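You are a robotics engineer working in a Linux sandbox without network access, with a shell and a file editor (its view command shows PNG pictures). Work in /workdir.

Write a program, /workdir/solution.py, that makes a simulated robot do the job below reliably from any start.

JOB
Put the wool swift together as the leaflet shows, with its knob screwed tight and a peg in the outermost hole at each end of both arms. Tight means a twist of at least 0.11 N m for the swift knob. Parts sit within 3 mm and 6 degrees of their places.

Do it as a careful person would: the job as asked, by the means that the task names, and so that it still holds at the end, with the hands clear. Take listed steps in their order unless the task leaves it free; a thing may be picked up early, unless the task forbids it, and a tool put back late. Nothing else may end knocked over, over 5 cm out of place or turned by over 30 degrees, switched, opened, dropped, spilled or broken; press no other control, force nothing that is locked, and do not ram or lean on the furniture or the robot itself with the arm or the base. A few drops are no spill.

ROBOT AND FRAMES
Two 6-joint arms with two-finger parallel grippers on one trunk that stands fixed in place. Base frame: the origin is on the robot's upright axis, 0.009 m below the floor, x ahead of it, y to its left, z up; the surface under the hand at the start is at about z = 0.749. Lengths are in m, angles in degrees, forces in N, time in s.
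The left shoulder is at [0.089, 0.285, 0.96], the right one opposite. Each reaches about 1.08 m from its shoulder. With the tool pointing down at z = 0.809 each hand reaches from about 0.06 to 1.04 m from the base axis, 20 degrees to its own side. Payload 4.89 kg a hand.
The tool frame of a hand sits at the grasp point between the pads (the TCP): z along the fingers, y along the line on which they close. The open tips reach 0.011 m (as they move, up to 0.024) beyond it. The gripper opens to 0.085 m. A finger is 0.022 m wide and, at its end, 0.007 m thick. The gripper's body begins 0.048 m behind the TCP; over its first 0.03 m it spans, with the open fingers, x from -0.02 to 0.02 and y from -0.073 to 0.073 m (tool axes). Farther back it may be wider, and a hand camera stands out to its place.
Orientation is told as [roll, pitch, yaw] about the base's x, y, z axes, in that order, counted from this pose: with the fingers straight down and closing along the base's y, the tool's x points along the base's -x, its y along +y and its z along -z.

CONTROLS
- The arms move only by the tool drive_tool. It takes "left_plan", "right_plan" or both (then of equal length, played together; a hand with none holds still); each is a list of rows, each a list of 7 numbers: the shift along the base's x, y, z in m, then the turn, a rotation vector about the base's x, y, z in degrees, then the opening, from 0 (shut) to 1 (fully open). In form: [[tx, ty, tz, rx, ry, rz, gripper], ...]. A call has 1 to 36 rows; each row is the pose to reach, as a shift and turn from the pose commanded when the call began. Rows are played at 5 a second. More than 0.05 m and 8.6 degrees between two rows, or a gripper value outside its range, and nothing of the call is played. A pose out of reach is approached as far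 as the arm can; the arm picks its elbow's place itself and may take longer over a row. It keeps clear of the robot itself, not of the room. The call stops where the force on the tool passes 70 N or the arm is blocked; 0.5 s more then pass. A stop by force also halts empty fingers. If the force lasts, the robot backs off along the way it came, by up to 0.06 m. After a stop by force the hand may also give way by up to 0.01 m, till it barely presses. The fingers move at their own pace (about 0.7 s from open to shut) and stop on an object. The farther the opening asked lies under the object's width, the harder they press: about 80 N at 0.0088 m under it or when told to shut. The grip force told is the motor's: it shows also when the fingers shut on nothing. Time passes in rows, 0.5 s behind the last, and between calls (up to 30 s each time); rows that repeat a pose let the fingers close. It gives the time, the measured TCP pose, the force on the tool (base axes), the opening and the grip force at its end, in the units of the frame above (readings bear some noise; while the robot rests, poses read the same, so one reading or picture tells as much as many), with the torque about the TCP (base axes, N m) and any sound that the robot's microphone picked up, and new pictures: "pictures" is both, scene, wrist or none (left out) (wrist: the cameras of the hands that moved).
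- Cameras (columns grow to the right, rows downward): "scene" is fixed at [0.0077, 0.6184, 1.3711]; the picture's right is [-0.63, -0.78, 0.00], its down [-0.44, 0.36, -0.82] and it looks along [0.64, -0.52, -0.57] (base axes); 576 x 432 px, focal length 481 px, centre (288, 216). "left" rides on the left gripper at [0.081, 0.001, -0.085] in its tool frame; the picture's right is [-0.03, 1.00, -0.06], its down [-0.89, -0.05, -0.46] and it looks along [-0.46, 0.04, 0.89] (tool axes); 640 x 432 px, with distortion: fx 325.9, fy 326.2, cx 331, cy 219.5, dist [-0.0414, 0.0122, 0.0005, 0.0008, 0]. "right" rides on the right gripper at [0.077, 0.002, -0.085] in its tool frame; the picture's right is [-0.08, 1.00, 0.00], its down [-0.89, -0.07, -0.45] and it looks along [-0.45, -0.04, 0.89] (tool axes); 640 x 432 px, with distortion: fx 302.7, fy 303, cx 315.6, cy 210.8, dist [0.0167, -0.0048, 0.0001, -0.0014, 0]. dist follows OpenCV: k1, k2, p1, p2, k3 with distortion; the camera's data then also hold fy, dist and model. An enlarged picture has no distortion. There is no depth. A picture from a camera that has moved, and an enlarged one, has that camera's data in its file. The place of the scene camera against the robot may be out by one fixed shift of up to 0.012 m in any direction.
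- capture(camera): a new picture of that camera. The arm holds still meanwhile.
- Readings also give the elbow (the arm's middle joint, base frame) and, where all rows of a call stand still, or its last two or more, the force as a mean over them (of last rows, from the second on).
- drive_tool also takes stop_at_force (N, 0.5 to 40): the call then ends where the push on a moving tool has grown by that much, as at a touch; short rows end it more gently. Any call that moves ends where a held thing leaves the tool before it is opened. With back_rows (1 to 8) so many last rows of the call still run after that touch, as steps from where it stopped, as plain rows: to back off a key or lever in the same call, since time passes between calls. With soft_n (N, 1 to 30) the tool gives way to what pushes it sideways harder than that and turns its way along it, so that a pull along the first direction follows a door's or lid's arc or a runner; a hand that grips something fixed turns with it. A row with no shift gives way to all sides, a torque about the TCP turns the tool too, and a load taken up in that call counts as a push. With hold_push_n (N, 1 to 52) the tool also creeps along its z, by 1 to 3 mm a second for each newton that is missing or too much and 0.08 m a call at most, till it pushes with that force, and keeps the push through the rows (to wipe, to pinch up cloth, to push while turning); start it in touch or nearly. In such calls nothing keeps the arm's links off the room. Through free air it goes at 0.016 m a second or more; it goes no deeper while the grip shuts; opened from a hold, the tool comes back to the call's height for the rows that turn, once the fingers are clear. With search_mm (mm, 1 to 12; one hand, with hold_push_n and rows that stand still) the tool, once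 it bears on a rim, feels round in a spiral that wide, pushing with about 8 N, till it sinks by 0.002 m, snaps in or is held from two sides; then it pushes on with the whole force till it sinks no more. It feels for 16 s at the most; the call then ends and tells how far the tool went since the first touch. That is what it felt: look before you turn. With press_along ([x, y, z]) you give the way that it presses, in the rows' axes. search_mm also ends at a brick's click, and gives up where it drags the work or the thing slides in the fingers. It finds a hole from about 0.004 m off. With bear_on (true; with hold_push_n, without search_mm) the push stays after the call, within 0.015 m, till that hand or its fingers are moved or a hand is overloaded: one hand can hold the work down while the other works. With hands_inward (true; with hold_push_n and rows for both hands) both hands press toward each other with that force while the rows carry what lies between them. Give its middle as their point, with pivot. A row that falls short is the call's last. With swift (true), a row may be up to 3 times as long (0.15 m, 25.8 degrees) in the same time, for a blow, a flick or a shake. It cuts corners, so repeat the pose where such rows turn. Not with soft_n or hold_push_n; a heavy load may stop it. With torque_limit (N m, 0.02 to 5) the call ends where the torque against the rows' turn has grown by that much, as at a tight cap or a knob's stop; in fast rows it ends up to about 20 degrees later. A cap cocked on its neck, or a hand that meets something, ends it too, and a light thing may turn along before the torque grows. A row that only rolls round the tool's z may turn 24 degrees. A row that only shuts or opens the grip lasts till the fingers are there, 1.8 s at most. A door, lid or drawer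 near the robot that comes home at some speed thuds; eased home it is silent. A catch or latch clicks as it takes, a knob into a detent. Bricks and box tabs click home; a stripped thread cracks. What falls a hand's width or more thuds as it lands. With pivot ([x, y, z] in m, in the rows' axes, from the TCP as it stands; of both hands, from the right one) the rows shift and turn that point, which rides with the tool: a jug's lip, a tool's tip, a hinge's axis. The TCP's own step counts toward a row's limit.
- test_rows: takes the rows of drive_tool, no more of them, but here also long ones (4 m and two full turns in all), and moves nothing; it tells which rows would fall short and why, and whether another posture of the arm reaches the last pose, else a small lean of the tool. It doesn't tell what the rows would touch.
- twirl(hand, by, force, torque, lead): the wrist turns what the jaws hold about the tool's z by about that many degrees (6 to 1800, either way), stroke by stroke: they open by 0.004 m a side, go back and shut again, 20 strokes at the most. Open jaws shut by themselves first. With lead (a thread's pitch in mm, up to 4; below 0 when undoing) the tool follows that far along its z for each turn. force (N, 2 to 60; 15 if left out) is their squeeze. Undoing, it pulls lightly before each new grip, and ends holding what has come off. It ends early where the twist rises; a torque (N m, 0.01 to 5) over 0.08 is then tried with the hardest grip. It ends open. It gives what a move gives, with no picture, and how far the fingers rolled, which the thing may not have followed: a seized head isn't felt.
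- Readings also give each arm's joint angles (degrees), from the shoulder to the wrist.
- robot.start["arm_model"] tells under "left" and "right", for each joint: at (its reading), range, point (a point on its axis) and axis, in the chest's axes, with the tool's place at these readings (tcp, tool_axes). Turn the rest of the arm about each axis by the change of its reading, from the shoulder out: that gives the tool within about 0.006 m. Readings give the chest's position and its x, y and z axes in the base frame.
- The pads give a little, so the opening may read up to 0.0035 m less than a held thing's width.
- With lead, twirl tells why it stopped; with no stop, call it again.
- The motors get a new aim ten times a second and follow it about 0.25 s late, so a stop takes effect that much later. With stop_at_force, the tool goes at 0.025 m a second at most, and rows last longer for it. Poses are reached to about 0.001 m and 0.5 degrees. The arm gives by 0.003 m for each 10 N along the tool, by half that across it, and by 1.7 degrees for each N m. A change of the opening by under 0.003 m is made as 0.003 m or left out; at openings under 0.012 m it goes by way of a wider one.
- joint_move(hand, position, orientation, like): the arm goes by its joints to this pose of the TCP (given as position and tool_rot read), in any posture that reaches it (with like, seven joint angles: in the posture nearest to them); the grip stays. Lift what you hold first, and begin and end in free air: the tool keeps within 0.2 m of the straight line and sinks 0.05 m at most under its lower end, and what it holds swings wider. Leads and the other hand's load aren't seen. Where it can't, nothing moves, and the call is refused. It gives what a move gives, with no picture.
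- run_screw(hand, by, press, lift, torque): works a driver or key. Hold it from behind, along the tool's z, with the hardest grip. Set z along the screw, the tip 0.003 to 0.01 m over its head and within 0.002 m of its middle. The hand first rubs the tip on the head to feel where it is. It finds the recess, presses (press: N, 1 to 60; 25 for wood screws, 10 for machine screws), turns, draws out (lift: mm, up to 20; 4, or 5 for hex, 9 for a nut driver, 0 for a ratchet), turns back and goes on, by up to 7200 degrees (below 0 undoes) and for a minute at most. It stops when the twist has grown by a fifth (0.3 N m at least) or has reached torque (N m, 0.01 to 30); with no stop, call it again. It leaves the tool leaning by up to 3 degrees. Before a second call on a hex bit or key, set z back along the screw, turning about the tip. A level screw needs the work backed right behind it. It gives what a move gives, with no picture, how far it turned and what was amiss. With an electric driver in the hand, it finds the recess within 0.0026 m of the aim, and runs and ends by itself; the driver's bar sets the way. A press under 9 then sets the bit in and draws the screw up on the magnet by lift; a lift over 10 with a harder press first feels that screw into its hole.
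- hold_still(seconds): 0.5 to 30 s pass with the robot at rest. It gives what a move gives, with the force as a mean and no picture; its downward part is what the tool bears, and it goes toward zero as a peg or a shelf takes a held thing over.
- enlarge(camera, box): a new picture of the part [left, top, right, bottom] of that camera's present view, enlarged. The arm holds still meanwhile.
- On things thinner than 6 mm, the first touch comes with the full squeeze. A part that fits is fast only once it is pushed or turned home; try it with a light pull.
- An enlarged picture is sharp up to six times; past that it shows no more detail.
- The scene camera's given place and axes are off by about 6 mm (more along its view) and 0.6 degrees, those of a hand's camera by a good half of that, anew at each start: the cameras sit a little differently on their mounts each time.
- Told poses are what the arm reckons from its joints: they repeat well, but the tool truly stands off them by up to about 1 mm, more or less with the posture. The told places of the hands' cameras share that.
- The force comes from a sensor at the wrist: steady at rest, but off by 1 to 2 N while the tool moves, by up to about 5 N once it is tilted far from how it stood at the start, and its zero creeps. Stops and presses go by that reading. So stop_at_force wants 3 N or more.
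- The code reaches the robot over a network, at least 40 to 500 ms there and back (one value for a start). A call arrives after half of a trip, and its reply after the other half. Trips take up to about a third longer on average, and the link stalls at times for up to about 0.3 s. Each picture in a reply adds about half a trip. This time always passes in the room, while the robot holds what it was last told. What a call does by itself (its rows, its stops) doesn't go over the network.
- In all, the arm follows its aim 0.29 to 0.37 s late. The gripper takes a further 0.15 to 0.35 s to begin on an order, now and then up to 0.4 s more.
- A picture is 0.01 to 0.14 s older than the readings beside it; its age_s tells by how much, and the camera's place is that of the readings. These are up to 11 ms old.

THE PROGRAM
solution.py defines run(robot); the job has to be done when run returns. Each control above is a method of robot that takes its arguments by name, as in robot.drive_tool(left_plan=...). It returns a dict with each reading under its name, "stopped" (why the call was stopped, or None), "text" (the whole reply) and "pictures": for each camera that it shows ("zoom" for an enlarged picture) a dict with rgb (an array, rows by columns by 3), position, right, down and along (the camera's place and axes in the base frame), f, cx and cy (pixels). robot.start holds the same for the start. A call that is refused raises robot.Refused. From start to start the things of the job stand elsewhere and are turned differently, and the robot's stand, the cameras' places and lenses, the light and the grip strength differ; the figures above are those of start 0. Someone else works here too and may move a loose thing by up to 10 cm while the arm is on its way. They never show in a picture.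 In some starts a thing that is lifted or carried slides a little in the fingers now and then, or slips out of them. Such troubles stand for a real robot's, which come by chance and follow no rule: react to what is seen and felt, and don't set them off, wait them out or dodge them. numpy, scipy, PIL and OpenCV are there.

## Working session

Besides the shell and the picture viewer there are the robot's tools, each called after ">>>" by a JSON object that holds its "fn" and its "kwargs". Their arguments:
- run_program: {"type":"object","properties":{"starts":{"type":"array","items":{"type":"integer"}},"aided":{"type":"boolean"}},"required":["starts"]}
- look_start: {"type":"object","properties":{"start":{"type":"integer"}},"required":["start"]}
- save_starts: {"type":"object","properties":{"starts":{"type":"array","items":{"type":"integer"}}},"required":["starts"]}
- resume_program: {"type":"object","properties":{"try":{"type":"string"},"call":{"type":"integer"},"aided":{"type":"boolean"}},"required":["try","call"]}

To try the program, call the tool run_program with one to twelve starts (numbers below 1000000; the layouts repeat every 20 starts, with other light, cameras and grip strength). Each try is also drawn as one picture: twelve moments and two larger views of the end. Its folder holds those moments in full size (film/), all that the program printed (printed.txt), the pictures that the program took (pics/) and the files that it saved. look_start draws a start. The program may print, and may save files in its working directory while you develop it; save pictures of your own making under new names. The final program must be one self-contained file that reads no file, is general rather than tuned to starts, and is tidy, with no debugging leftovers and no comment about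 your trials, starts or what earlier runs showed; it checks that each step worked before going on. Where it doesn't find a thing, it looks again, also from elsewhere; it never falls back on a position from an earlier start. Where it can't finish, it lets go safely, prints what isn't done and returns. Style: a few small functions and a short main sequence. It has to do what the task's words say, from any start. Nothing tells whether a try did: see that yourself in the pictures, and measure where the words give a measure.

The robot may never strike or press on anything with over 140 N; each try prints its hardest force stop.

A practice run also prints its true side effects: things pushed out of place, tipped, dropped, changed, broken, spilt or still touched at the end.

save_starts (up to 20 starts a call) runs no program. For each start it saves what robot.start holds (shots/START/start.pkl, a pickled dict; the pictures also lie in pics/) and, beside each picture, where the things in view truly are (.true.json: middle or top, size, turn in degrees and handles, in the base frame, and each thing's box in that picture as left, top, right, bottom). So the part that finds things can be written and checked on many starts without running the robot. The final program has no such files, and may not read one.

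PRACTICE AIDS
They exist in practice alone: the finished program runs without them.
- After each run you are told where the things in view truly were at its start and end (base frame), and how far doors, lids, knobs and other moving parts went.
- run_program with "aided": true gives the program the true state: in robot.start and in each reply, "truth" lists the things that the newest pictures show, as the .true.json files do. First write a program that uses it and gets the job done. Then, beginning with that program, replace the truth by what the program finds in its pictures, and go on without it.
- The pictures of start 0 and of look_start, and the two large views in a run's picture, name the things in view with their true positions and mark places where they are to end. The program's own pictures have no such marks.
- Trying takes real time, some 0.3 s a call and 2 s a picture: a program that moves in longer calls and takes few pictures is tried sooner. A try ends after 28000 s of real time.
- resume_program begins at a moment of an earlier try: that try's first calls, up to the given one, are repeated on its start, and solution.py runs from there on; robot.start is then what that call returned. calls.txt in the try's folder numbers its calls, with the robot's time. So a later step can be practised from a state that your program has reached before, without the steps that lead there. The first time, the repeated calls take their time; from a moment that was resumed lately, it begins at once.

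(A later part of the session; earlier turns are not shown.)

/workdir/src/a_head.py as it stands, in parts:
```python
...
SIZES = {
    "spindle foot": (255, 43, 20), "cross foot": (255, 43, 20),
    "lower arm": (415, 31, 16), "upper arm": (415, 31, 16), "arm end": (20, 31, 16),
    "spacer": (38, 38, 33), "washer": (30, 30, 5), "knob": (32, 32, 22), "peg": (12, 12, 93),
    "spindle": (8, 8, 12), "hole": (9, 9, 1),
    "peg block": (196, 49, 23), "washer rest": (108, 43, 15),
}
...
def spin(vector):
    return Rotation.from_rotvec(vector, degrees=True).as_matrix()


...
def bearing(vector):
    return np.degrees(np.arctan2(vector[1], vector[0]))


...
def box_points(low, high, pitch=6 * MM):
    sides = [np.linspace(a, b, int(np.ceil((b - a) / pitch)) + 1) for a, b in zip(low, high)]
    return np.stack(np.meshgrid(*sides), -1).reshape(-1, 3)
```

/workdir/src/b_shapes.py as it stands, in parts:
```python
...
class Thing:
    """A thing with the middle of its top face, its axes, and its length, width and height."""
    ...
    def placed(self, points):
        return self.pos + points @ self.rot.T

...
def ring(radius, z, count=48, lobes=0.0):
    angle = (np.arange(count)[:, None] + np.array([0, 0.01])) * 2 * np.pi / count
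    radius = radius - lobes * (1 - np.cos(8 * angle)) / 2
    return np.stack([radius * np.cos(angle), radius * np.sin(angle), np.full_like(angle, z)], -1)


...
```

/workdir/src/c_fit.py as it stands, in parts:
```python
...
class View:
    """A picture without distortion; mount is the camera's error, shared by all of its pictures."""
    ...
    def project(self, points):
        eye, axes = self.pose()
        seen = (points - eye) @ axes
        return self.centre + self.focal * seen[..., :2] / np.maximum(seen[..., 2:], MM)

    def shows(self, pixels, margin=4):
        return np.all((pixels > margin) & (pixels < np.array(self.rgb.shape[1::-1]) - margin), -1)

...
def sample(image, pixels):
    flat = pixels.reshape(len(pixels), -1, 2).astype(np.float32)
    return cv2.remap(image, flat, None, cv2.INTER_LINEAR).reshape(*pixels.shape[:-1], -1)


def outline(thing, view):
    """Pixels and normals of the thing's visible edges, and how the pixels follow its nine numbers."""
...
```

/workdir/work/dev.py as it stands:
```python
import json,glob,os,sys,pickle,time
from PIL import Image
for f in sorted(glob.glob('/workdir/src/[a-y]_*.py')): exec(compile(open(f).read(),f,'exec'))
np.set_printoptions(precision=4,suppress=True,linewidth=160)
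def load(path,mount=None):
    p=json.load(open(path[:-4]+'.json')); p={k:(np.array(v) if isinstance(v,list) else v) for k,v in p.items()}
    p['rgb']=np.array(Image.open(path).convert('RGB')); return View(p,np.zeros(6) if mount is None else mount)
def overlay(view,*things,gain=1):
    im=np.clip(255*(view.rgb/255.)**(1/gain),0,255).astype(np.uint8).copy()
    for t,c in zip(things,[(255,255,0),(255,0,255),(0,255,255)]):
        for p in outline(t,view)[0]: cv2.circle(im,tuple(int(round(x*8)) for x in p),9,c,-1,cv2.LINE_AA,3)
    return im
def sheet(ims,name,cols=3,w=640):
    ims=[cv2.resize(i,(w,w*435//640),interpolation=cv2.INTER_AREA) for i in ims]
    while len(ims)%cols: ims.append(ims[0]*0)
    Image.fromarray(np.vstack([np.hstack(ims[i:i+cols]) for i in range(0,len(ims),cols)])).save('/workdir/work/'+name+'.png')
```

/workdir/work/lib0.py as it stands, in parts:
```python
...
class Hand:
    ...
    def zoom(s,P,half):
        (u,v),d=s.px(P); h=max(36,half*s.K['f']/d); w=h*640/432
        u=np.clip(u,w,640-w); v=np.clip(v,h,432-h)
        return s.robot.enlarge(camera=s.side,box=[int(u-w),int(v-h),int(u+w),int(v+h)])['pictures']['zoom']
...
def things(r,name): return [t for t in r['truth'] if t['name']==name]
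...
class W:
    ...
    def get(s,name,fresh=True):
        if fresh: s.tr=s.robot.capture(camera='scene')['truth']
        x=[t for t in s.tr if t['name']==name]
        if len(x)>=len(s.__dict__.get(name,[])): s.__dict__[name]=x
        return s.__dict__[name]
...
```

View /workdir/work/mos.png

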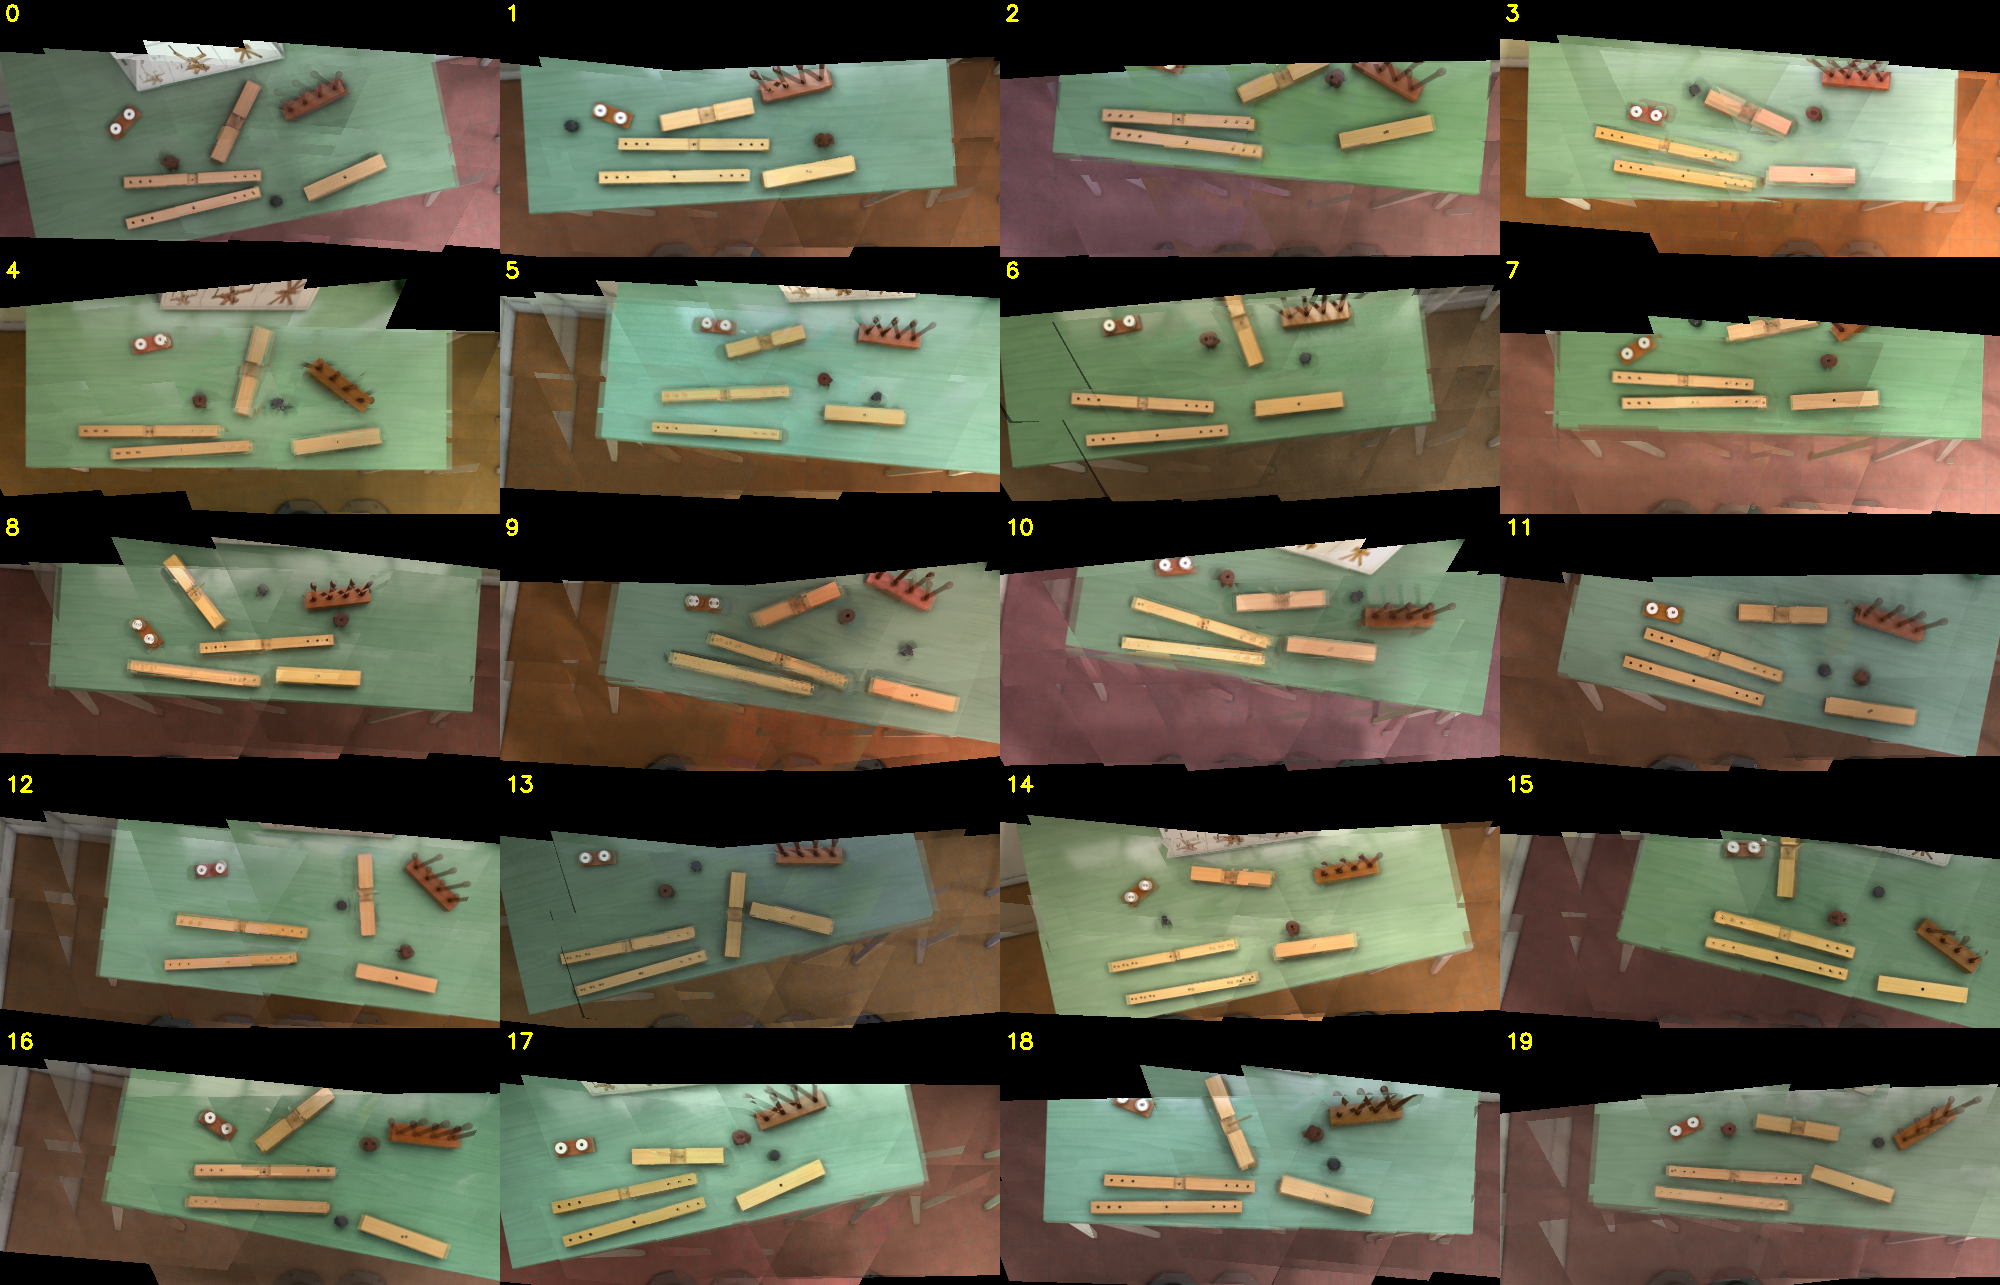

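```bash
cd /workdir && cat shots/0/pics/000_scene.true.json | python3 -c "
import json,sys
for t in json.load(sys.stdin): print(t)" | cut -c1-400; cat runs/006_start0/printed.txt | tail -40 | cut -c1-260; python3 -c "
import pickle
d=pickle.load(open('shots/0/start.pkl','rb')); print(d.keys()); print({k:v for k,v in d['pictures']['left'].items() if k!='rgb'})"
```

```text
time_s
things
over left t 85.8 p [0.6866 0.1007 0.8846] rot [0.1, 0.0, 0.0] F [ 0.6 -0.3 -0.2] T [ 0.03  0.09 -0.01] w 0.0384 g 79.9 stop 
entered left t 87.8 p [0.6863 0.0997 0.8758] rot [0.1, 0.0, 0.0] F [ 0.6 -0.2  0.6] T [0.02 0.1  0.02] w 0.0384 g 80.2 stop 
down to 0.8105 left t 93.4 p [0.6855 0.0998 0.8107] rot [0.1, 0.0, 0.0] F [ 0.5 -0.6  1.4] T [0.08 0.05 0.02] w 0.0384 g 79.7 stop stopped in row 24 (left hand): the force on the tool changed by as muc
open left t 95.4 p [0.6855 0.0997 0.8107] rot [0.1, 0.0, 0.0] F [ 0.3 -0.7  0.2] T [0.09 0.05 0.02] w 0.052 g 0.0 stop 
at grasp left t 107.4 p [0.6697 0.4585 0.7874] rot [-0.1, 0.1, -42.8] F [1.  0.  0.1] T [0.01 0.14 0.02] w 0.052 g 0.1 stop 
closed left t 109.8 p [0.6697 0.4585 0.7875] rot [-0.1, 0.1, -42.8] F [1.1 0.3 0.7] T [-0.03  0.15  0.01] w 0.0312 g 80.1 stop 
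lifted left t 112.0 p [0.6701 0.4582 0.8276] rot [-0.1, 0.1, -42.8] F [ 0.7 -0.6 -0.2] T [0.08 0.1  0.  ] w 0.0312 g 79.8 stop 
{'name': 'swift spindle foot', 'centre': [0.685, 0.1, 0.794], 'size': [0.255, 0.043, 0.09], 'yaw': 10.0, 'tilt': 0, 'foot_top_z': [0.749, 0.839]} [{'name': 'swift spacer', 'centre': [0.685, 0.1, 0.785], 'size': [0.039, 0.037, 0.033], 'yaw': -64.0, 'tilt': 0, '
over left t 119.5 p [0.6847 0.0992 0.8665] rot [0.1, 0.0, -0.1] F [0.1 0.  0.3] T [0.01 0.01 0.02] w 0.0312 g 79.9 stop 
entered left t 121.8 p [0.685  0.1002 0.8557] rot [0.0, 0.0, -0.1] F [ 0.7 -0.4  0.2] T [0.05 0.09 0.03] w 0.0312 g 80.3 stop 
down to 0.8260 left t 125.0 p [0.6849 0.0999 0.8257] rot [0.0, 0.0, -0.1] F [ 0.8 -0.8  0.7] T [0.11 0.14 0.03] w 0.0312 g 79.6 stop stopped in row 12 (left hand): the force on the tool changed by as muc
open left t 127.0 p [0.6849 0.0999 0.8257] rot [0.0, 0.0, -0.1] F [ 1.  -0.6  0.8] T [0.08 0.17 0.03] w 0.0448 g 0.1 stop 
at grasp left t 137.7 p [0.5201 0.1865 0.776 ] rot [0.0, -0.1, -87.0] F [ 0.7 -0.2  0.4] T [0.03 0.11 0.01] w 0.0536 g 0.1 stop 
closed left t 140.1 p [0.5201 0.1864 0.7762] rot [0.0, -0.1, -87.0] F [-0.6 -1.1  2.4] T [0.34 0.09 0.09] w 0.0312 g 79.6 stop 
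lifted left t 142.2 p [0.5196 0.1863 0.8158] rot [0.0, -0.2, -87.0] F [ 0.6 -0.5 -1.5] T [0.04 0.09 0.  ] w 0.0312 g 79.2 stop 
{'name': 'swift spindle foot', 'centre': [0.686, 0.1, 0.794], 'size': [0.255, 0.043, 0.09], 'yaw': 10.0, 'tilt': 0, 'foot_top_z': [0.749, 0.839]} [{'name': 'swift washer', 'centre': [0.686, 0.101, 0.804], 'size': [0.031, 0.03, 0.005], 'yaw': 90.0, 'tilt': 0, '
over left t 149.5 p [0.7201 0.0762 0.87  ] rot [-0.1, 0.0, -34.9] F [ 0.4 -0.1 -0.5] T [-0.01  0.01  0.02] w 0.0312 g 80.4 stop 
entered left t 151.7 p [0.7203 0.0758 0.8595] rot [-0.1, 0.0, -34.9] F [ 0.8 -0.9 -0.7] T [0.1  0.07 0.02] w 0.0312 g 79.7 stop 
down to 0.8340 left t 154.8 p [0.7208 0.0756 0.8338] rot [-0.1, 0.2, -35.0] F [ 0.7 -0.8  0.8] T [ 0.12  0.14 -0.01] w 0.0312 g 79.5 stop stopped in row 11 (left hand): the force on the tool changed by as muc
open left t 156.7 p [0.7208 0.0756 0.8338] rot [-0.1, 0.2, -35.0] F [ 0.9 -0.9  0.1] T [0.12 0.12 0.  ] w 0.0456 g 0.1 stop 
at grasp left t 166.9 p [0.4401 0.1849 0.7758] rot [0.1, -0.2, -77.0] F [ 1.  -0.7  0.6] T [0.09 0.15 0.03] w 0.0536 g 0.1 stop 
closed left t 169.4 p [0.4401 0.1849 0.776 ] rot [0.1, -0.2, -77.0] F [ 0.6 -0.4  0.8] T [-0.07  0.08 -0.01] w 0.0312 g 80.1 stop 
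lifted left t 171.8 p [0.44   0.1847 0.8151] rot [0.0, -0.2, -77.0] F [ 0.8 -0.2 -1.3] T [ 0.01  0.09 -0.01] w 0.0312 g 79.6 stop 
{'name': 'swift spindle foot', 'centre': [0.686, 0.1, 0.794], 'size': [0.255, 0.043, 0.09], 'yaw': 10.0, 'tilt': 0, 'foot_top_z': [0.749, 0.839]} [{'name': 'swift washer', 'centre': [0.686, 0.101, 0.804], 'size': [0.031, 0.03, 0.005], 'yaw': 90.0, 'tilt': 0, '
over left t 181.0 p [0.71   0.1343 0.8622] rot [0.1, 0.1, 55.2] F [ 1.   0.  -0.2] T [0.04 0.1  0.03] w 0.0312 g 79.8 stop 
entered left t 183.3 p [0.7105 0.1347 0.8526] rot [0.1, 0.1, 55.2] F [ 0.9  0.2 -1.3] T [-0.01  0.13  0.02] w 0.0312 g 79.5 stop 
down to 0.8340 left t 185.9 p [0.7099 0.1348 0.8333] rot [0.0, 0.2, 55.3] F [ 0.8 -0.6  1.3] T [0.06 0.11 0.03] w 0.0312 g 79.8 stop stopped in row 9 (left hand): the force on the tool changed by as much
open left t 188.1 p [0.7099 0.1348 0.8333] rot [0.0, 0.2, 55.3] F [ 0.8 -0.4  0.9] T [0.07 0.11 0.03] w 0.0456 g 0.2 stop 
at grasp left t 199.2 p [0.7133 0.4178 0.7872] rot [-0.4, 0.2, -43.2] F [0.1 0.3 1.3] T [-0.03  0.01  0.02] w 0.0524 g 0.1 stop 
closed left t 201.7 p [0.7135 0.4177 0.7874] rot [-0.4, 0.0, -43.2] F [ 1.  -0.5  0.5] T [0.08 0.16 0.02] w 0.0296 g 79.7 stop 
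lifted left t 203.9 p [0.7132 0.4175 0.827 ] rot [-0.4, 0.0, -43.2] F [ 0.9 -0.8  0.4] T [ 0.12  0.13 -0.02] w 0.0296 g 80.1 stop 
{'name': 'swift spindle foot', 'centre': [0.686, 0.1, 0.794], 'size': [0.255, 0.043, 0.09], 'yaw': 10.0, 'tilt': 0, 'foot_top_z': [0.749, 0.839]} [{'name': 'swift arm', 'centre': [0.686, 0.101, 0.814], 'size': [0.411, 0.031, 0.016], 'yaw': -35.0, 'tilt': 0, 'f
over left t 213.2 p [0.6868 0.1002 0.8657] rot [-0.1, 0.3, 10.4] F [ 0.5 -0.4  0. ] T [0.05 0.06 0.02] w 0.0296 g 80.3 stop 
entered left t 215.3 p [0.686  0.0994 0.856 ] rot [-0.1, 0.3, 10.4] F [ 0.1 -0.1  0.2] T [0.02 0.03 0.01] w 0.0296 g 79.8 stop 
down to 0.8470 left t 217.2 p [0.6864 0.0993 0.8463] rot [-0.1, 0.3, 10.4] F [ 0.9 -0.3  1.1] T [0.08 0.14 0.02] w 0.0296 g 79.6 stop stopped in row 6 (left hand): the force on the tool changed by as much
open left t 219.2 p [0.6864 0.0993 0.8464] rot [-0.1, 0.3, 10.4] F [ 1.3 -0.6  0.2] T [0.09 0.16 0.02] w 0.0444 g 0.1 stop 
at grasp right t 233.9 p [ 0.4482 -0.0241  0.7778] rot [0.0, 0.0, 0.3] F [-0.4  0.1  0.5] T [ 0.01 -0.06  0.03] w 0.0545 g 0.1 stop 
closed right t 236.3 p [ 0.4482 -0.0241  0.778 ] rot [0.1, 0.0, 0.2] F [0.  0.2 0.7] T [-0.01  0.    0.02] w 0.03 g 79.5 stop 
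lifted right t 238.4 p [ 0.4487 -0.0238  0.8177] rot [0.1, 0.0, 0.2] F [-0.1  0.2 -0.7] T [-0.02 -0.01 -0.01] w 0.03 g 79.5 stop 
{'name': 'swift spindle foot', 'centre': [0.686, 0.1, 0.794], 'size': [0.255, 0.043, 0.09], 'yaw': 10.0, 'tilt': 0, 'foot_top_z': [0.749, 0.839]} [{'name': 'swift washer', 'centre': [0.686, 0.101, 0.804], 'size': [0.031, 0.03, 0.005], 'yaw': 90.0, 'tilt': 0, '
dict_keys(['stopped', 'text', 'time_s', 'left_position', 'left_tool_rot', 'left_ft_force', 'left_wrist_torque', 'left_width', 'left_finger_force', 'left_joint angles', 'left_elbow', 'right_position', 'right_tool_rot', 'right_ft_force', 'right_wrist_torque', 'right_width', 'right_finger_force', 'right_joint angles', 'right_elbow', 'chest position', 'chest axes', 'pictures', 'arm_model'])
{'position': array([0.4247, 0.3802, 1.2007]), 'right': array([0.029 , 0.9982, 0.0534]), 'down': array([ 0.8855, -0.0505,  0.4619]), 'along': array([ 0.4637,  0.0339, -0.8853]), 'f': 325.9, 'cx': 331.0, 'cy': 219.5, 'fy': 326.2, 'dist': array([-0.0414,  0.0122,  0.0005,  0.0008,  0.    ]), 'model': 'radial', 'age_s': 0.029}
```

```bash
cd /workdir && python3 - <<'E'
import pickle,numpy as np
np.set_printoptions(precision=3,suppress=True,linewidth=170)
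for s in (0,3,7,12):
    d=pickle.load(open(f'shots/{s}/start.pkl','rb'))
    print(s,d['chest position'],d['left_position'],d['right_position'],d['left_tool_rot'],d['right_tool_rot'])
d=pickle.load(open(f'shots/0/start.pkl','rb'))
print(d['arm_model']['right'])
E
grep -n "" runs/009_start0/printed.txt | cut -c1-200 | tail -30; ls runs/009_start0 runs/003_start0/pics runs/002_start0/pics | head -60
```

```text
0 [-0.0, -0.0002, 0.9599] [0.5077, 0.3793, 1.1169] [0.5561, -0.0718, 1.0716] [-0.1, -0.1, 0.0] [0.1, 0.0, 0.0]
3 [0.0, 0.0001, 0.9599] [0.6514, 0.3601, 1.0835] [0.5511, -0.101, 1.0677] [0.0, 0.1, -0.1] [-0.1, 0.1, 0.0]
7 [-0.0001, 0.0001, 0.96] [0.697, 0.3566, 1.0508] [0.5432, -0.1384, 1.1054] [-0.1, -0.2, 0.1] [0.0, 0.0, 0.0]
12 [-0.0001, 0.0001, 0.96] [0.5553, 0.0766, 1.0983] [0.5166, -0.3681, 1.0369] [0.0, 0.0, 0.0] [0.0, 0.0, 0.0]
{'at': [22.26, 14.09, 0.0, 84.52, 98.59, 89.93, 22.27], 'range': [[-170.0, 170.0], [-95.0, 112.0], [0.0, 0.0], [2.0, 164.0], [-66.0, 273.0], [-170.0, 170.0], [-175.0, 175.0]], 'point': [[0.06, -0.42, 0.0], [0.0077, -0.2923, 0.0], [0.0077, -0.2923, 0.0], [0.1531, -0.3743, 0.4122], [0.5118, -0.2275, 0.3535], [0.4637, -0.11, 0.3535], [0.5561, -0.072, 0.2535]], 'axis': [[0.0, 0.0, 1.0], [-0.3788, 0.9255, 0.0], [0.0, 0.0, 0.0], [-0.3788, 0.9255, 0.0], [0.3788, -0.9255, 0.0], [-0.9255, -0.3789, 0.0003], [-0.0008, 0.001, -1.0]], 'slides': [False, False, False, False, False, False, False], 'tcp': [0.556, -0.0718, 0.1115], 'tool_axes': [[-1.0, 0.0001, 0.0008], [0.0001, 1.0, 0.001], [-0.0008, 0.001, -1.0]]}
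runs/002_start0/pics:
000_left.json
000_left.png
000_right.json
000_right.png
000_scene.json
000_scene.png
001_left.json
001_left.png
001_scene.json
001_scene.png
002_zoom.json
002_zoom.png

runs/003_start0/pics:
000_left.json
000_left.png
000_right.json
000_right.png
000_scene.json
000_scene.png
001_left.json
001_left.png
001_scene.json
001_scene.png
002_left.json
002_left.png
002_scene.json
002_scene.png
003_zoom.json
003_zoom.png
004_zoom.json
004_zoom.png
005_zoom.json
005_zoom.png
006_zoom.json
006_zoom.png

runs/009_start0:
calls.txt
film
film.png
log.txt
pics
printed.txt
solution.py
```

```bash
cd /workdir && cat > work/t6.py <<'E'
exec(open('/workdir/work/dev.py').read())
ims=[]
for s in (3,8,14,0):
    D=pickle.load(open(f'data/s{s}.pkl','rb')); ims.append(cv2.resize(D['leaflet']['rgb'][::-1,::-1],None,fx=1.5,fy=1.5,interpolation=cv2.INTER_CUBIC))
Image.fromarray(ims[2]).save('work/o.png')
E
python3 work/t6.py; ls runs/002_start0/pics runs/003_start0/pics | grep zoom.png
```

```text
002_zoom.png
003_zoom.png
004_zoom.png
005_zoom.png
006_zoom.png
```

```bash
cd /workdir && cat > work/t6.py <<'E'
exec(open('/workdir/work/dev.py').read())
sheet([load(f).rgb[::-1,::-1].copy() for f in sorted(glob.glob('runs/003_start0/pics/*zoom.png'))],'o',2)
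E
python3 work/t6.py
```

```text
(no output)
```

View /workdir/work/o.png

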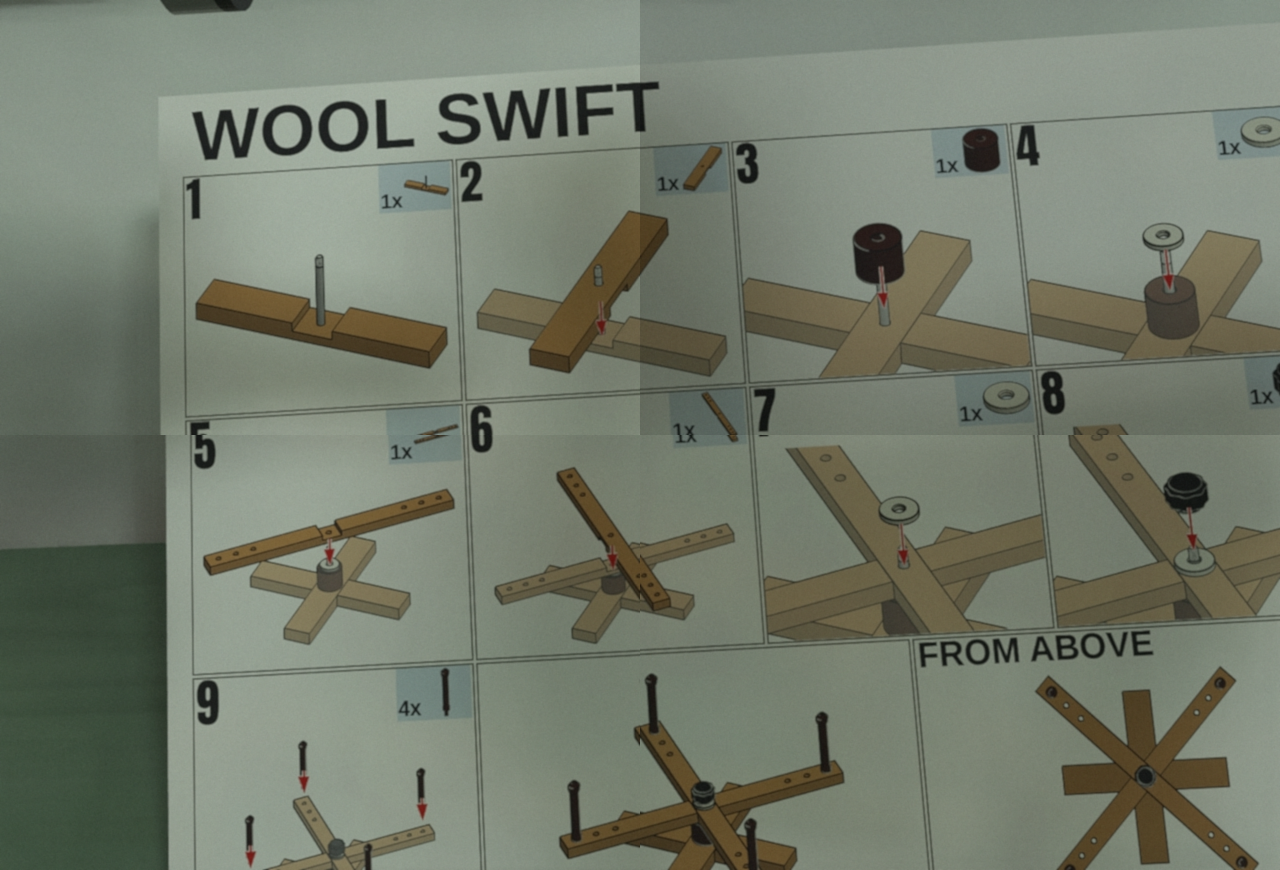

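```bash
cd /workdir && cat > src/d_map.py <<'E'

# ---------------------------------------------------------------- the table from above

CELL = 2 * MM
GRID = np.dstack(np.meshgrid(np.arange(0.28, 1.12, CELL), np.arange(-0.84, 0.84, CELL), 0.0, indexing="ij"))


def table_colours(view, z, step=1):
    """The view laid on the level z, as log colours less the table's own, and a weight for each cell."""
    points = GRID[::step, ::step] + z * UP
    pixels, rays = view.project(points), points - view.eye
    seen = view.shows(pixels, 10)
    colours = np.log(sample(view.rgb, pixels) + np.float32(8))
    green = seen & (colours[..., 1] > colours[..., 0] + 0.05)
    if green.sum() < 0.1 * seen.sum() + 1:
        return colours * 0, seen * 0.0
    return colours - np.median(colours[green], 0), seen * (rays[..., 2] / np.linalg.norm(rays, axis=2)) ** 12


def blend(layers, weights):
    return np.einsum("vij...,vij->ij...", layers, weights / (np.sum(weights, 0) + 1e-9))


def table_outline(red, seen):
    green = ndimage.binary_opening(seen & (red < 0.1), iterations=2)
    labels = ndimage.label(green)[0]
    cells = np.argwhere(labels == np.argmax(np.bincount(labels[green], minlength=2)))
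    return cv2.fillConvexPoly(np.zeros(red.shape), cv2.convexHull(cells[:, ::-1]), 1) > 0


def parts_level(views):
    """The level at which the views of the things on the table agree best."""
    def disagreement(z):
        colours, weights = map(np.array, zip(*(table_colours(view, z, 3) for view in views)))
        reds, weights = colours[..., 0] - colours[..., 1], (weights > 0.01) * 1.0
        red = blend(reds, weights)
        table = ndimage.binary_erosion(table_outline(red, weights.any(0)), iterations=4)
        return blend(abs(reds - red), weights)[table].mean()
    return min(np.arange(0.72, 0.80, 0.004), key=disagreement)


def template(kind, length):
    """How a thing shows from above: weighted groups of points in the map's layers."""
    half, side = length / 2, SIZES[kind][1] * MM / 2

    def grid(xs, ys):
        return np.array([(x, y, 0) for x in xs for y in ys])

    def circles(*radii):
        return np.concatenate([ring(radius, 0, 16)[:, 0] for radius in radii])
    if kind == "washer":
        return [("white", circles(0.55 * half, 0.8 * half), 1), ("white", circles(MM), -0.5),
                ("white", circles(1.25 * half), -0.5)]
    if kind in ("spacer", "knob"):
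        layer = "brown" if kind == "spacer" else "black"
        return [(layer, circles(0.45 * half, 0.75 * half), 1), (layer, circles(1.4 * half), -1)]
    across = np.array([-0.6, 0, 0.6]) * side
    lengthwise = np.linspace(-0.95, 0.95, 14) * half
    return [("wood", grid(lengthwise, across), 1), ("wood", grid(lengthwise, (-side - 0.006, side + 0.006)), -0.7),
            ("wood", grid((0.004 - half, half - 0.004), across), 0.3),
            ("wood", grid((-0.004 - half, half + 0.004), across), -0.3)]


def on_map(layer, points):
    return sample(layer, ((points - GRID[0, 0]) / CELL)[..., 1::-1])[..., 0]


def covered(things, points, margin):
    """Which of the points lie under or over one of the things."""
    inside = np.zeros(len(points), bool)
    for thing in things:
        offsets = abs((points - thing.pos)[:, :2] @ spin(thing.yaw * UP)[:2, :2])
        inside |= np.all(offsets < thing.size[:2] / 2 + margin, -1)
    return inside


class TableMap:
    """A mosaic of the table top at the height z, in which things are found by colour and outline."""

    def __init__(self, views, z):
        colours, weights = map(np.array, zip(*(table_colours(view, z + 0.015) for view in views)))
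        red, green, blue = np.moveaxis(blend(colours, weights), 2, 0)
        warmth = red - green
        table = table_outline(warmth, weights.any(0))
        layers = {"white": blue - np.maximum(warmth, 0.3), "wood": np.clip((warmth - 0.13) / 0.15 + 9 * ~table, 0, 1),
                  "brown": warmth - green / 2, "black": np.minimum(warmth, 0.7 - warmth) - green}
        self.z = z
        self.layers = {name: ndimage.gaussian_filter(layer, 0.7) for name, layer in layers.items()}
        self.inland = ndimage.distance_transform_edt(table) * CELL
        edges = np.linalg.norm(ndimage.gaussian_gradient_magnitude(colours, 1, axes=(1, 2)), axis=3) > 0.05
        agreed = blend(ndimage.maximum_filter(edges, (1, 9, 9)), (weights > 0.005) * 1.0) > 0.7
        self.busy = GRID[::2, ::2][((agreed | (warmth > 0.25)) & (self.inland > 0.02))[::2, ::2]]

    def scores(self, kind, places, yaw, length):
        return sum(weight * on_map(self.layers[layer], places[:, None] + points @ spin(yaw * UP).T).mean(1)
                   for layer, points, weight in template(kind, length))

    def find(self, kind, others):
        """The best match for this kind of thing outside the others."""
        length, width, height = np.array(SIZES[kind]) * MM
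        oblong = length > width
        places = self.busy[~covered(others, self.busy, 0.008)][:32000]
        yaws, lengths = np.arange(0, 180, 4) if oblong else [0], [length * (1 - 0.08 * oblong)]
        for reach, turn in ((0.2 * length, 1.0), (0.004, 0.3), (0, 0)):
            trials = [(self.scores(kind, places, yaw, size), yaw, size) for yaw in yaws for size in lengths]
            scores, yaw, size = max(trials, key=lambda trial: trial[0].max())
            thing = Thing.at(kind, places[np.argmax(scores)] + (self.z + height) * UP, yaw)
            places = thing.placed(box_points((-reach, -0.004, 0), (reach, 0.004, 0), CELL)) * (1, 1, 0)
            if oblong:
                yaws, lengths = yaw + turn * np.arange(-3, 4), length * np.linspace(0.88, 1.14, 14)
        thing.size[0] = size
        thing.score = scores.max()
        return thing

E
cat > work/t5.py <<'E'
exec(open('/workdir/work/dev.py').read())
def drawmap(m,th):
    im=np.dstack([m.layers['wood']*200,(m.inland>0)*40,m.inland*0]).astype(np.uint8).copy()
    for c in np.round((m.busy-GRID[0,0])/CELL).astype(int): im[c[0]:c[0]+2,c[1]:c[1]+2,1:]=130
    for t in th:
        c=t.placed(np.array([[-1,-1,0],[1,-1,0],[1,1,0],[-1,1,0]])*t.size/2); c=((c-GRID[0,0])/CELL)[:,1::-1]
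        cv2.polylines(im,[np.round(c).astype(np.int32)],True,{'knob':(0,0,255),'spacer':(0,255,0),'peg block':(255,0,255)}.get(t.kind,(255,255,0)),2)
    return cv2.resize(im[::-1,::-1][20:],None,fx=0.5,fy=0.5,interpolation=cv2.INTER_AREA)
def one(s):
    D=pickle.load(open(f'data/s{s}.pkl','rb')); vs=[]
    for side,p in D['survey']:
        v=View(p,np.zeros(6)); row=v.project(v.eye+np.array([[0.066,0.05,-0.1],[0.066,-0.05,-0.1]]))[:,1].min(); v.rgb=v.rgb[:int(row)]; vs.append(v)
    t0=time.time(); z=parts_level(vs); t1=time.time(); m=TableMap(vs,z-0.012); th=[]; out=[]; t2=time.time()
    for k in ['upper arm','upper arm','cross foot','cross foot','peg block','washer','washer','spacer','knob']:
        t=m.find(k,th); th.append(t); out.append('%s %.2f/%.0f'%(k[:2],t.score,t.size[0]*1000))
        if len(th)==7: d=th[5].pos-th[6].pos; th.append(Thing.at('washer rest',(th[5].pos+th[6].pos)/2,bearing(d)))
    nxt=['%.2f'%m.find(k,th).score for k in ('washer','spacer','knob')]
    print(s,'%.3f'%z,' '.join(out),'next',*nxt,'t %.1f %.1f %.1f'%(t1-t0,t2-t1,time.time()-t2),len(m.busy),flush=True)
    return drawmap(m,th)
from multiprocessing import Pool
cv2.setNumThreads(1)
with Pool(2) as p: ims=p.map(one,range(20),1)
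Image.fromarray(np.vstack([np.hstack(ims[i:i+4]) for i in range(0,20,4)])).save('work/o.png')
E
OMP_NUM_THREADS=1 python3 work/t5.py
```

```text
1 0.760 up 1.17/456 up 0.99/456 cr 1.04/286 cr 0.98/286 pe 0.94/223 wa 0.91/30 wa 0.91/30 sp 0.83/38 kn 0.81/32 next 0.42 0.45 0.71 t 1.7 1.2 5.6 12885
0 0.760 up 1.26/415 up 1.23/415 cr 1.26/265 cr 1.21/255 pe 1.11/200 wa 1.36/30 wa 1.15/30 sp 0.65/38 kn 0.70/32 next 0.42 0.32 0.43 t 1.7 1.2 5.6 12938
2 0.760 up 1.04/465 up 1.06/456 cr 1.10/286 cr 0.92/286 pe 0.93/223 wa 0.83/30 wa 0.30/30 sp 0.42/38 kn 0.52/32 next 0.22 0.41 0.51 t 1.6 1.1 3.8 9658
3 0.748 up 1.16/423 up 1.14/423 cr 1.15/270 cr 1.07/270 pe 0.94/208 wa 0.97/30 wa 0.80/30 sp 0.77/38 kn 0.64/32 next 0.39 0.36 0.53 t 1.6 1.1 5.4 12600
4 0.744 up 1.20/432 up 1.13/432 cr 1.22/270 cr 1.15/275 pe 1.16/212 wa 0.89/30 wa 0.75/30 sp 0.85/38 kn 0.66/32 next 0.11 0.38 0.31 t 1.6 1.1 4.8 11716
5 0.744 up 1.29/390 up 1.26/390 cr 1.19/240 cr 1.26/245 pe 1.02/192 wa 0.51/30 wa 0.48/30 sp 1.12/38 kn 1.03/32 next 0.36 0.29 0.60 t 1.6 1.1 5.0 11462
6 0.756 up 1.24/432 up 1.16/432 cr 1.01/270 cr 0.81/224 pe 0.86/212 wa 0.64/30 wa 0.25/30 sp 0.46/38 kn 0.51/32 next 0.27 0.37 0.45 t 1.6 1.1 4.1 9719
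7 0.744 up 1.16/440 up 1.16/440 cr 1.25/270 cr 0.89/270 pe 0.79/172 wa 0.87/30 wa 0.70/30 sp 0.78/38 kn 0.74/32 next 0.39 0.49 0.43 t 1.6 1.2 4.0 9901
8 0.744 up 1.28/407 up 1.12/407 cr 1.27/260 cr 1.08/245 pe 0.91/204 wa 1.53/30 wa 1.41/30 sp 0.68/38 kn 0.67/32 next 0.31 0.32 0.52 t 1.6 1.1 4.8 11196
9 0.732 up 1.23/440 up 1.22/440 cr 1.01/280 cr 0.96/275 pe 0.95/212 wa 0.97/30 wa 0.88/30 sp 0.57/38 kn 0.67/32 next 0.55 0.45 0.61 t 1.5 1.1 5.7 13501
10 0.740 up 1.16/440 up 1.04/440 cr 1.21/275 cr 0.96/275 pe 0.96/216 wa 0.35/30 wa 0.33/30 sp 0.56/38 kn 0.54/32 next 0.17 0.43 0.41 t 1.6 1.2 4.8 11373
11 0.760 up 1.23/440 up 1.16/440 cr 1.19/275 cr 1.08/270 pe 1.01/216 wa 1.25/30 wa 1.27/30 sp 0.57/38 kn 0.59/32 next 0.17 0.26 0.24 t 1.6 1.1 5.4 12779
12 0.752 up 1.26/398 up 1.23/407 cr 1.28/250 cr 1.23/250 pe 1.17/196 wa 0.99/30 wa 0.88/30 sp 0.92/38 kn 0.91/32 next 0.31 0.42 0.28 t 1.6 1.2 5.8 13445
13 0.748 up 1.26/415 up 1.24/415 cr 1.28/260 cr 1.28/250 pe 1.06/196 wa 1.06/30 wa 1.09/30 sp 0.61/38 kn 0.54/32 next 0.27 0.27 0.50 t 1.5 1.1 4.7 11496
14 0.740 up 1.24/398 up 1.22/398 cr 1.25/250 cr 1.24/250 pe 1.18/196 wa 1.59/30 wa 1.39/30 sp 0.85/38 kn 0.93/32 next 0.48 0.40 0.44 t 1.6 1.1 5.5 13031
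15 0.752 up 1.09/440 up 1.08/440 cr 1.24/275 cr 0.95/235 pe 1.06/212 wa 0.67/30 wa 0.58/30 sp 0.76/38 kn 0.75/32 next 0.51 0.32 0.43 t 1.5 1.0 5.8 13946
16 0.768 up 1.16/423 up 1.12/423 cr 1.24/270 cr 0.89/270 pe 0.96/212 wa 1.15/30 wa 1.16/30 sp 0.94/38 kn 0.74/32 next 0.34 0.56 0.57 t 1.5 1.1 5.6 12922
17 0.748 up 1.23/448 up 1.21/448 cr 1.22/280 cr 1.18/275 pe 0.94/216 wa 1.17/30 wa 1.24/30 sp 0.75/38 kn 0.79/32 next 0.39 0.54 0.80 t 1.6 1.1 6.0 13836
18 0.768 up 1.07/448 up 0.96/448 cr 1.07/286 cr 0.92/286 pe 0.85/172 wa 0.48/30 wa 0.46/30 sp 0.79/38 kn 0.82/32 next 0.44 0.46 0.74 t 1.6 1.1 5.6 12802
19 0.748 up 1.24/407 up 1.27/407 cr 1.28/250 cr 1.26/255 pe 1.17/200 wa 1.12/30 wa 1.07/30 sp 0.76/38 kn 0.71/32 next 0.50 0.29 0.55 t 1.6 1.1 4.8 11348
```

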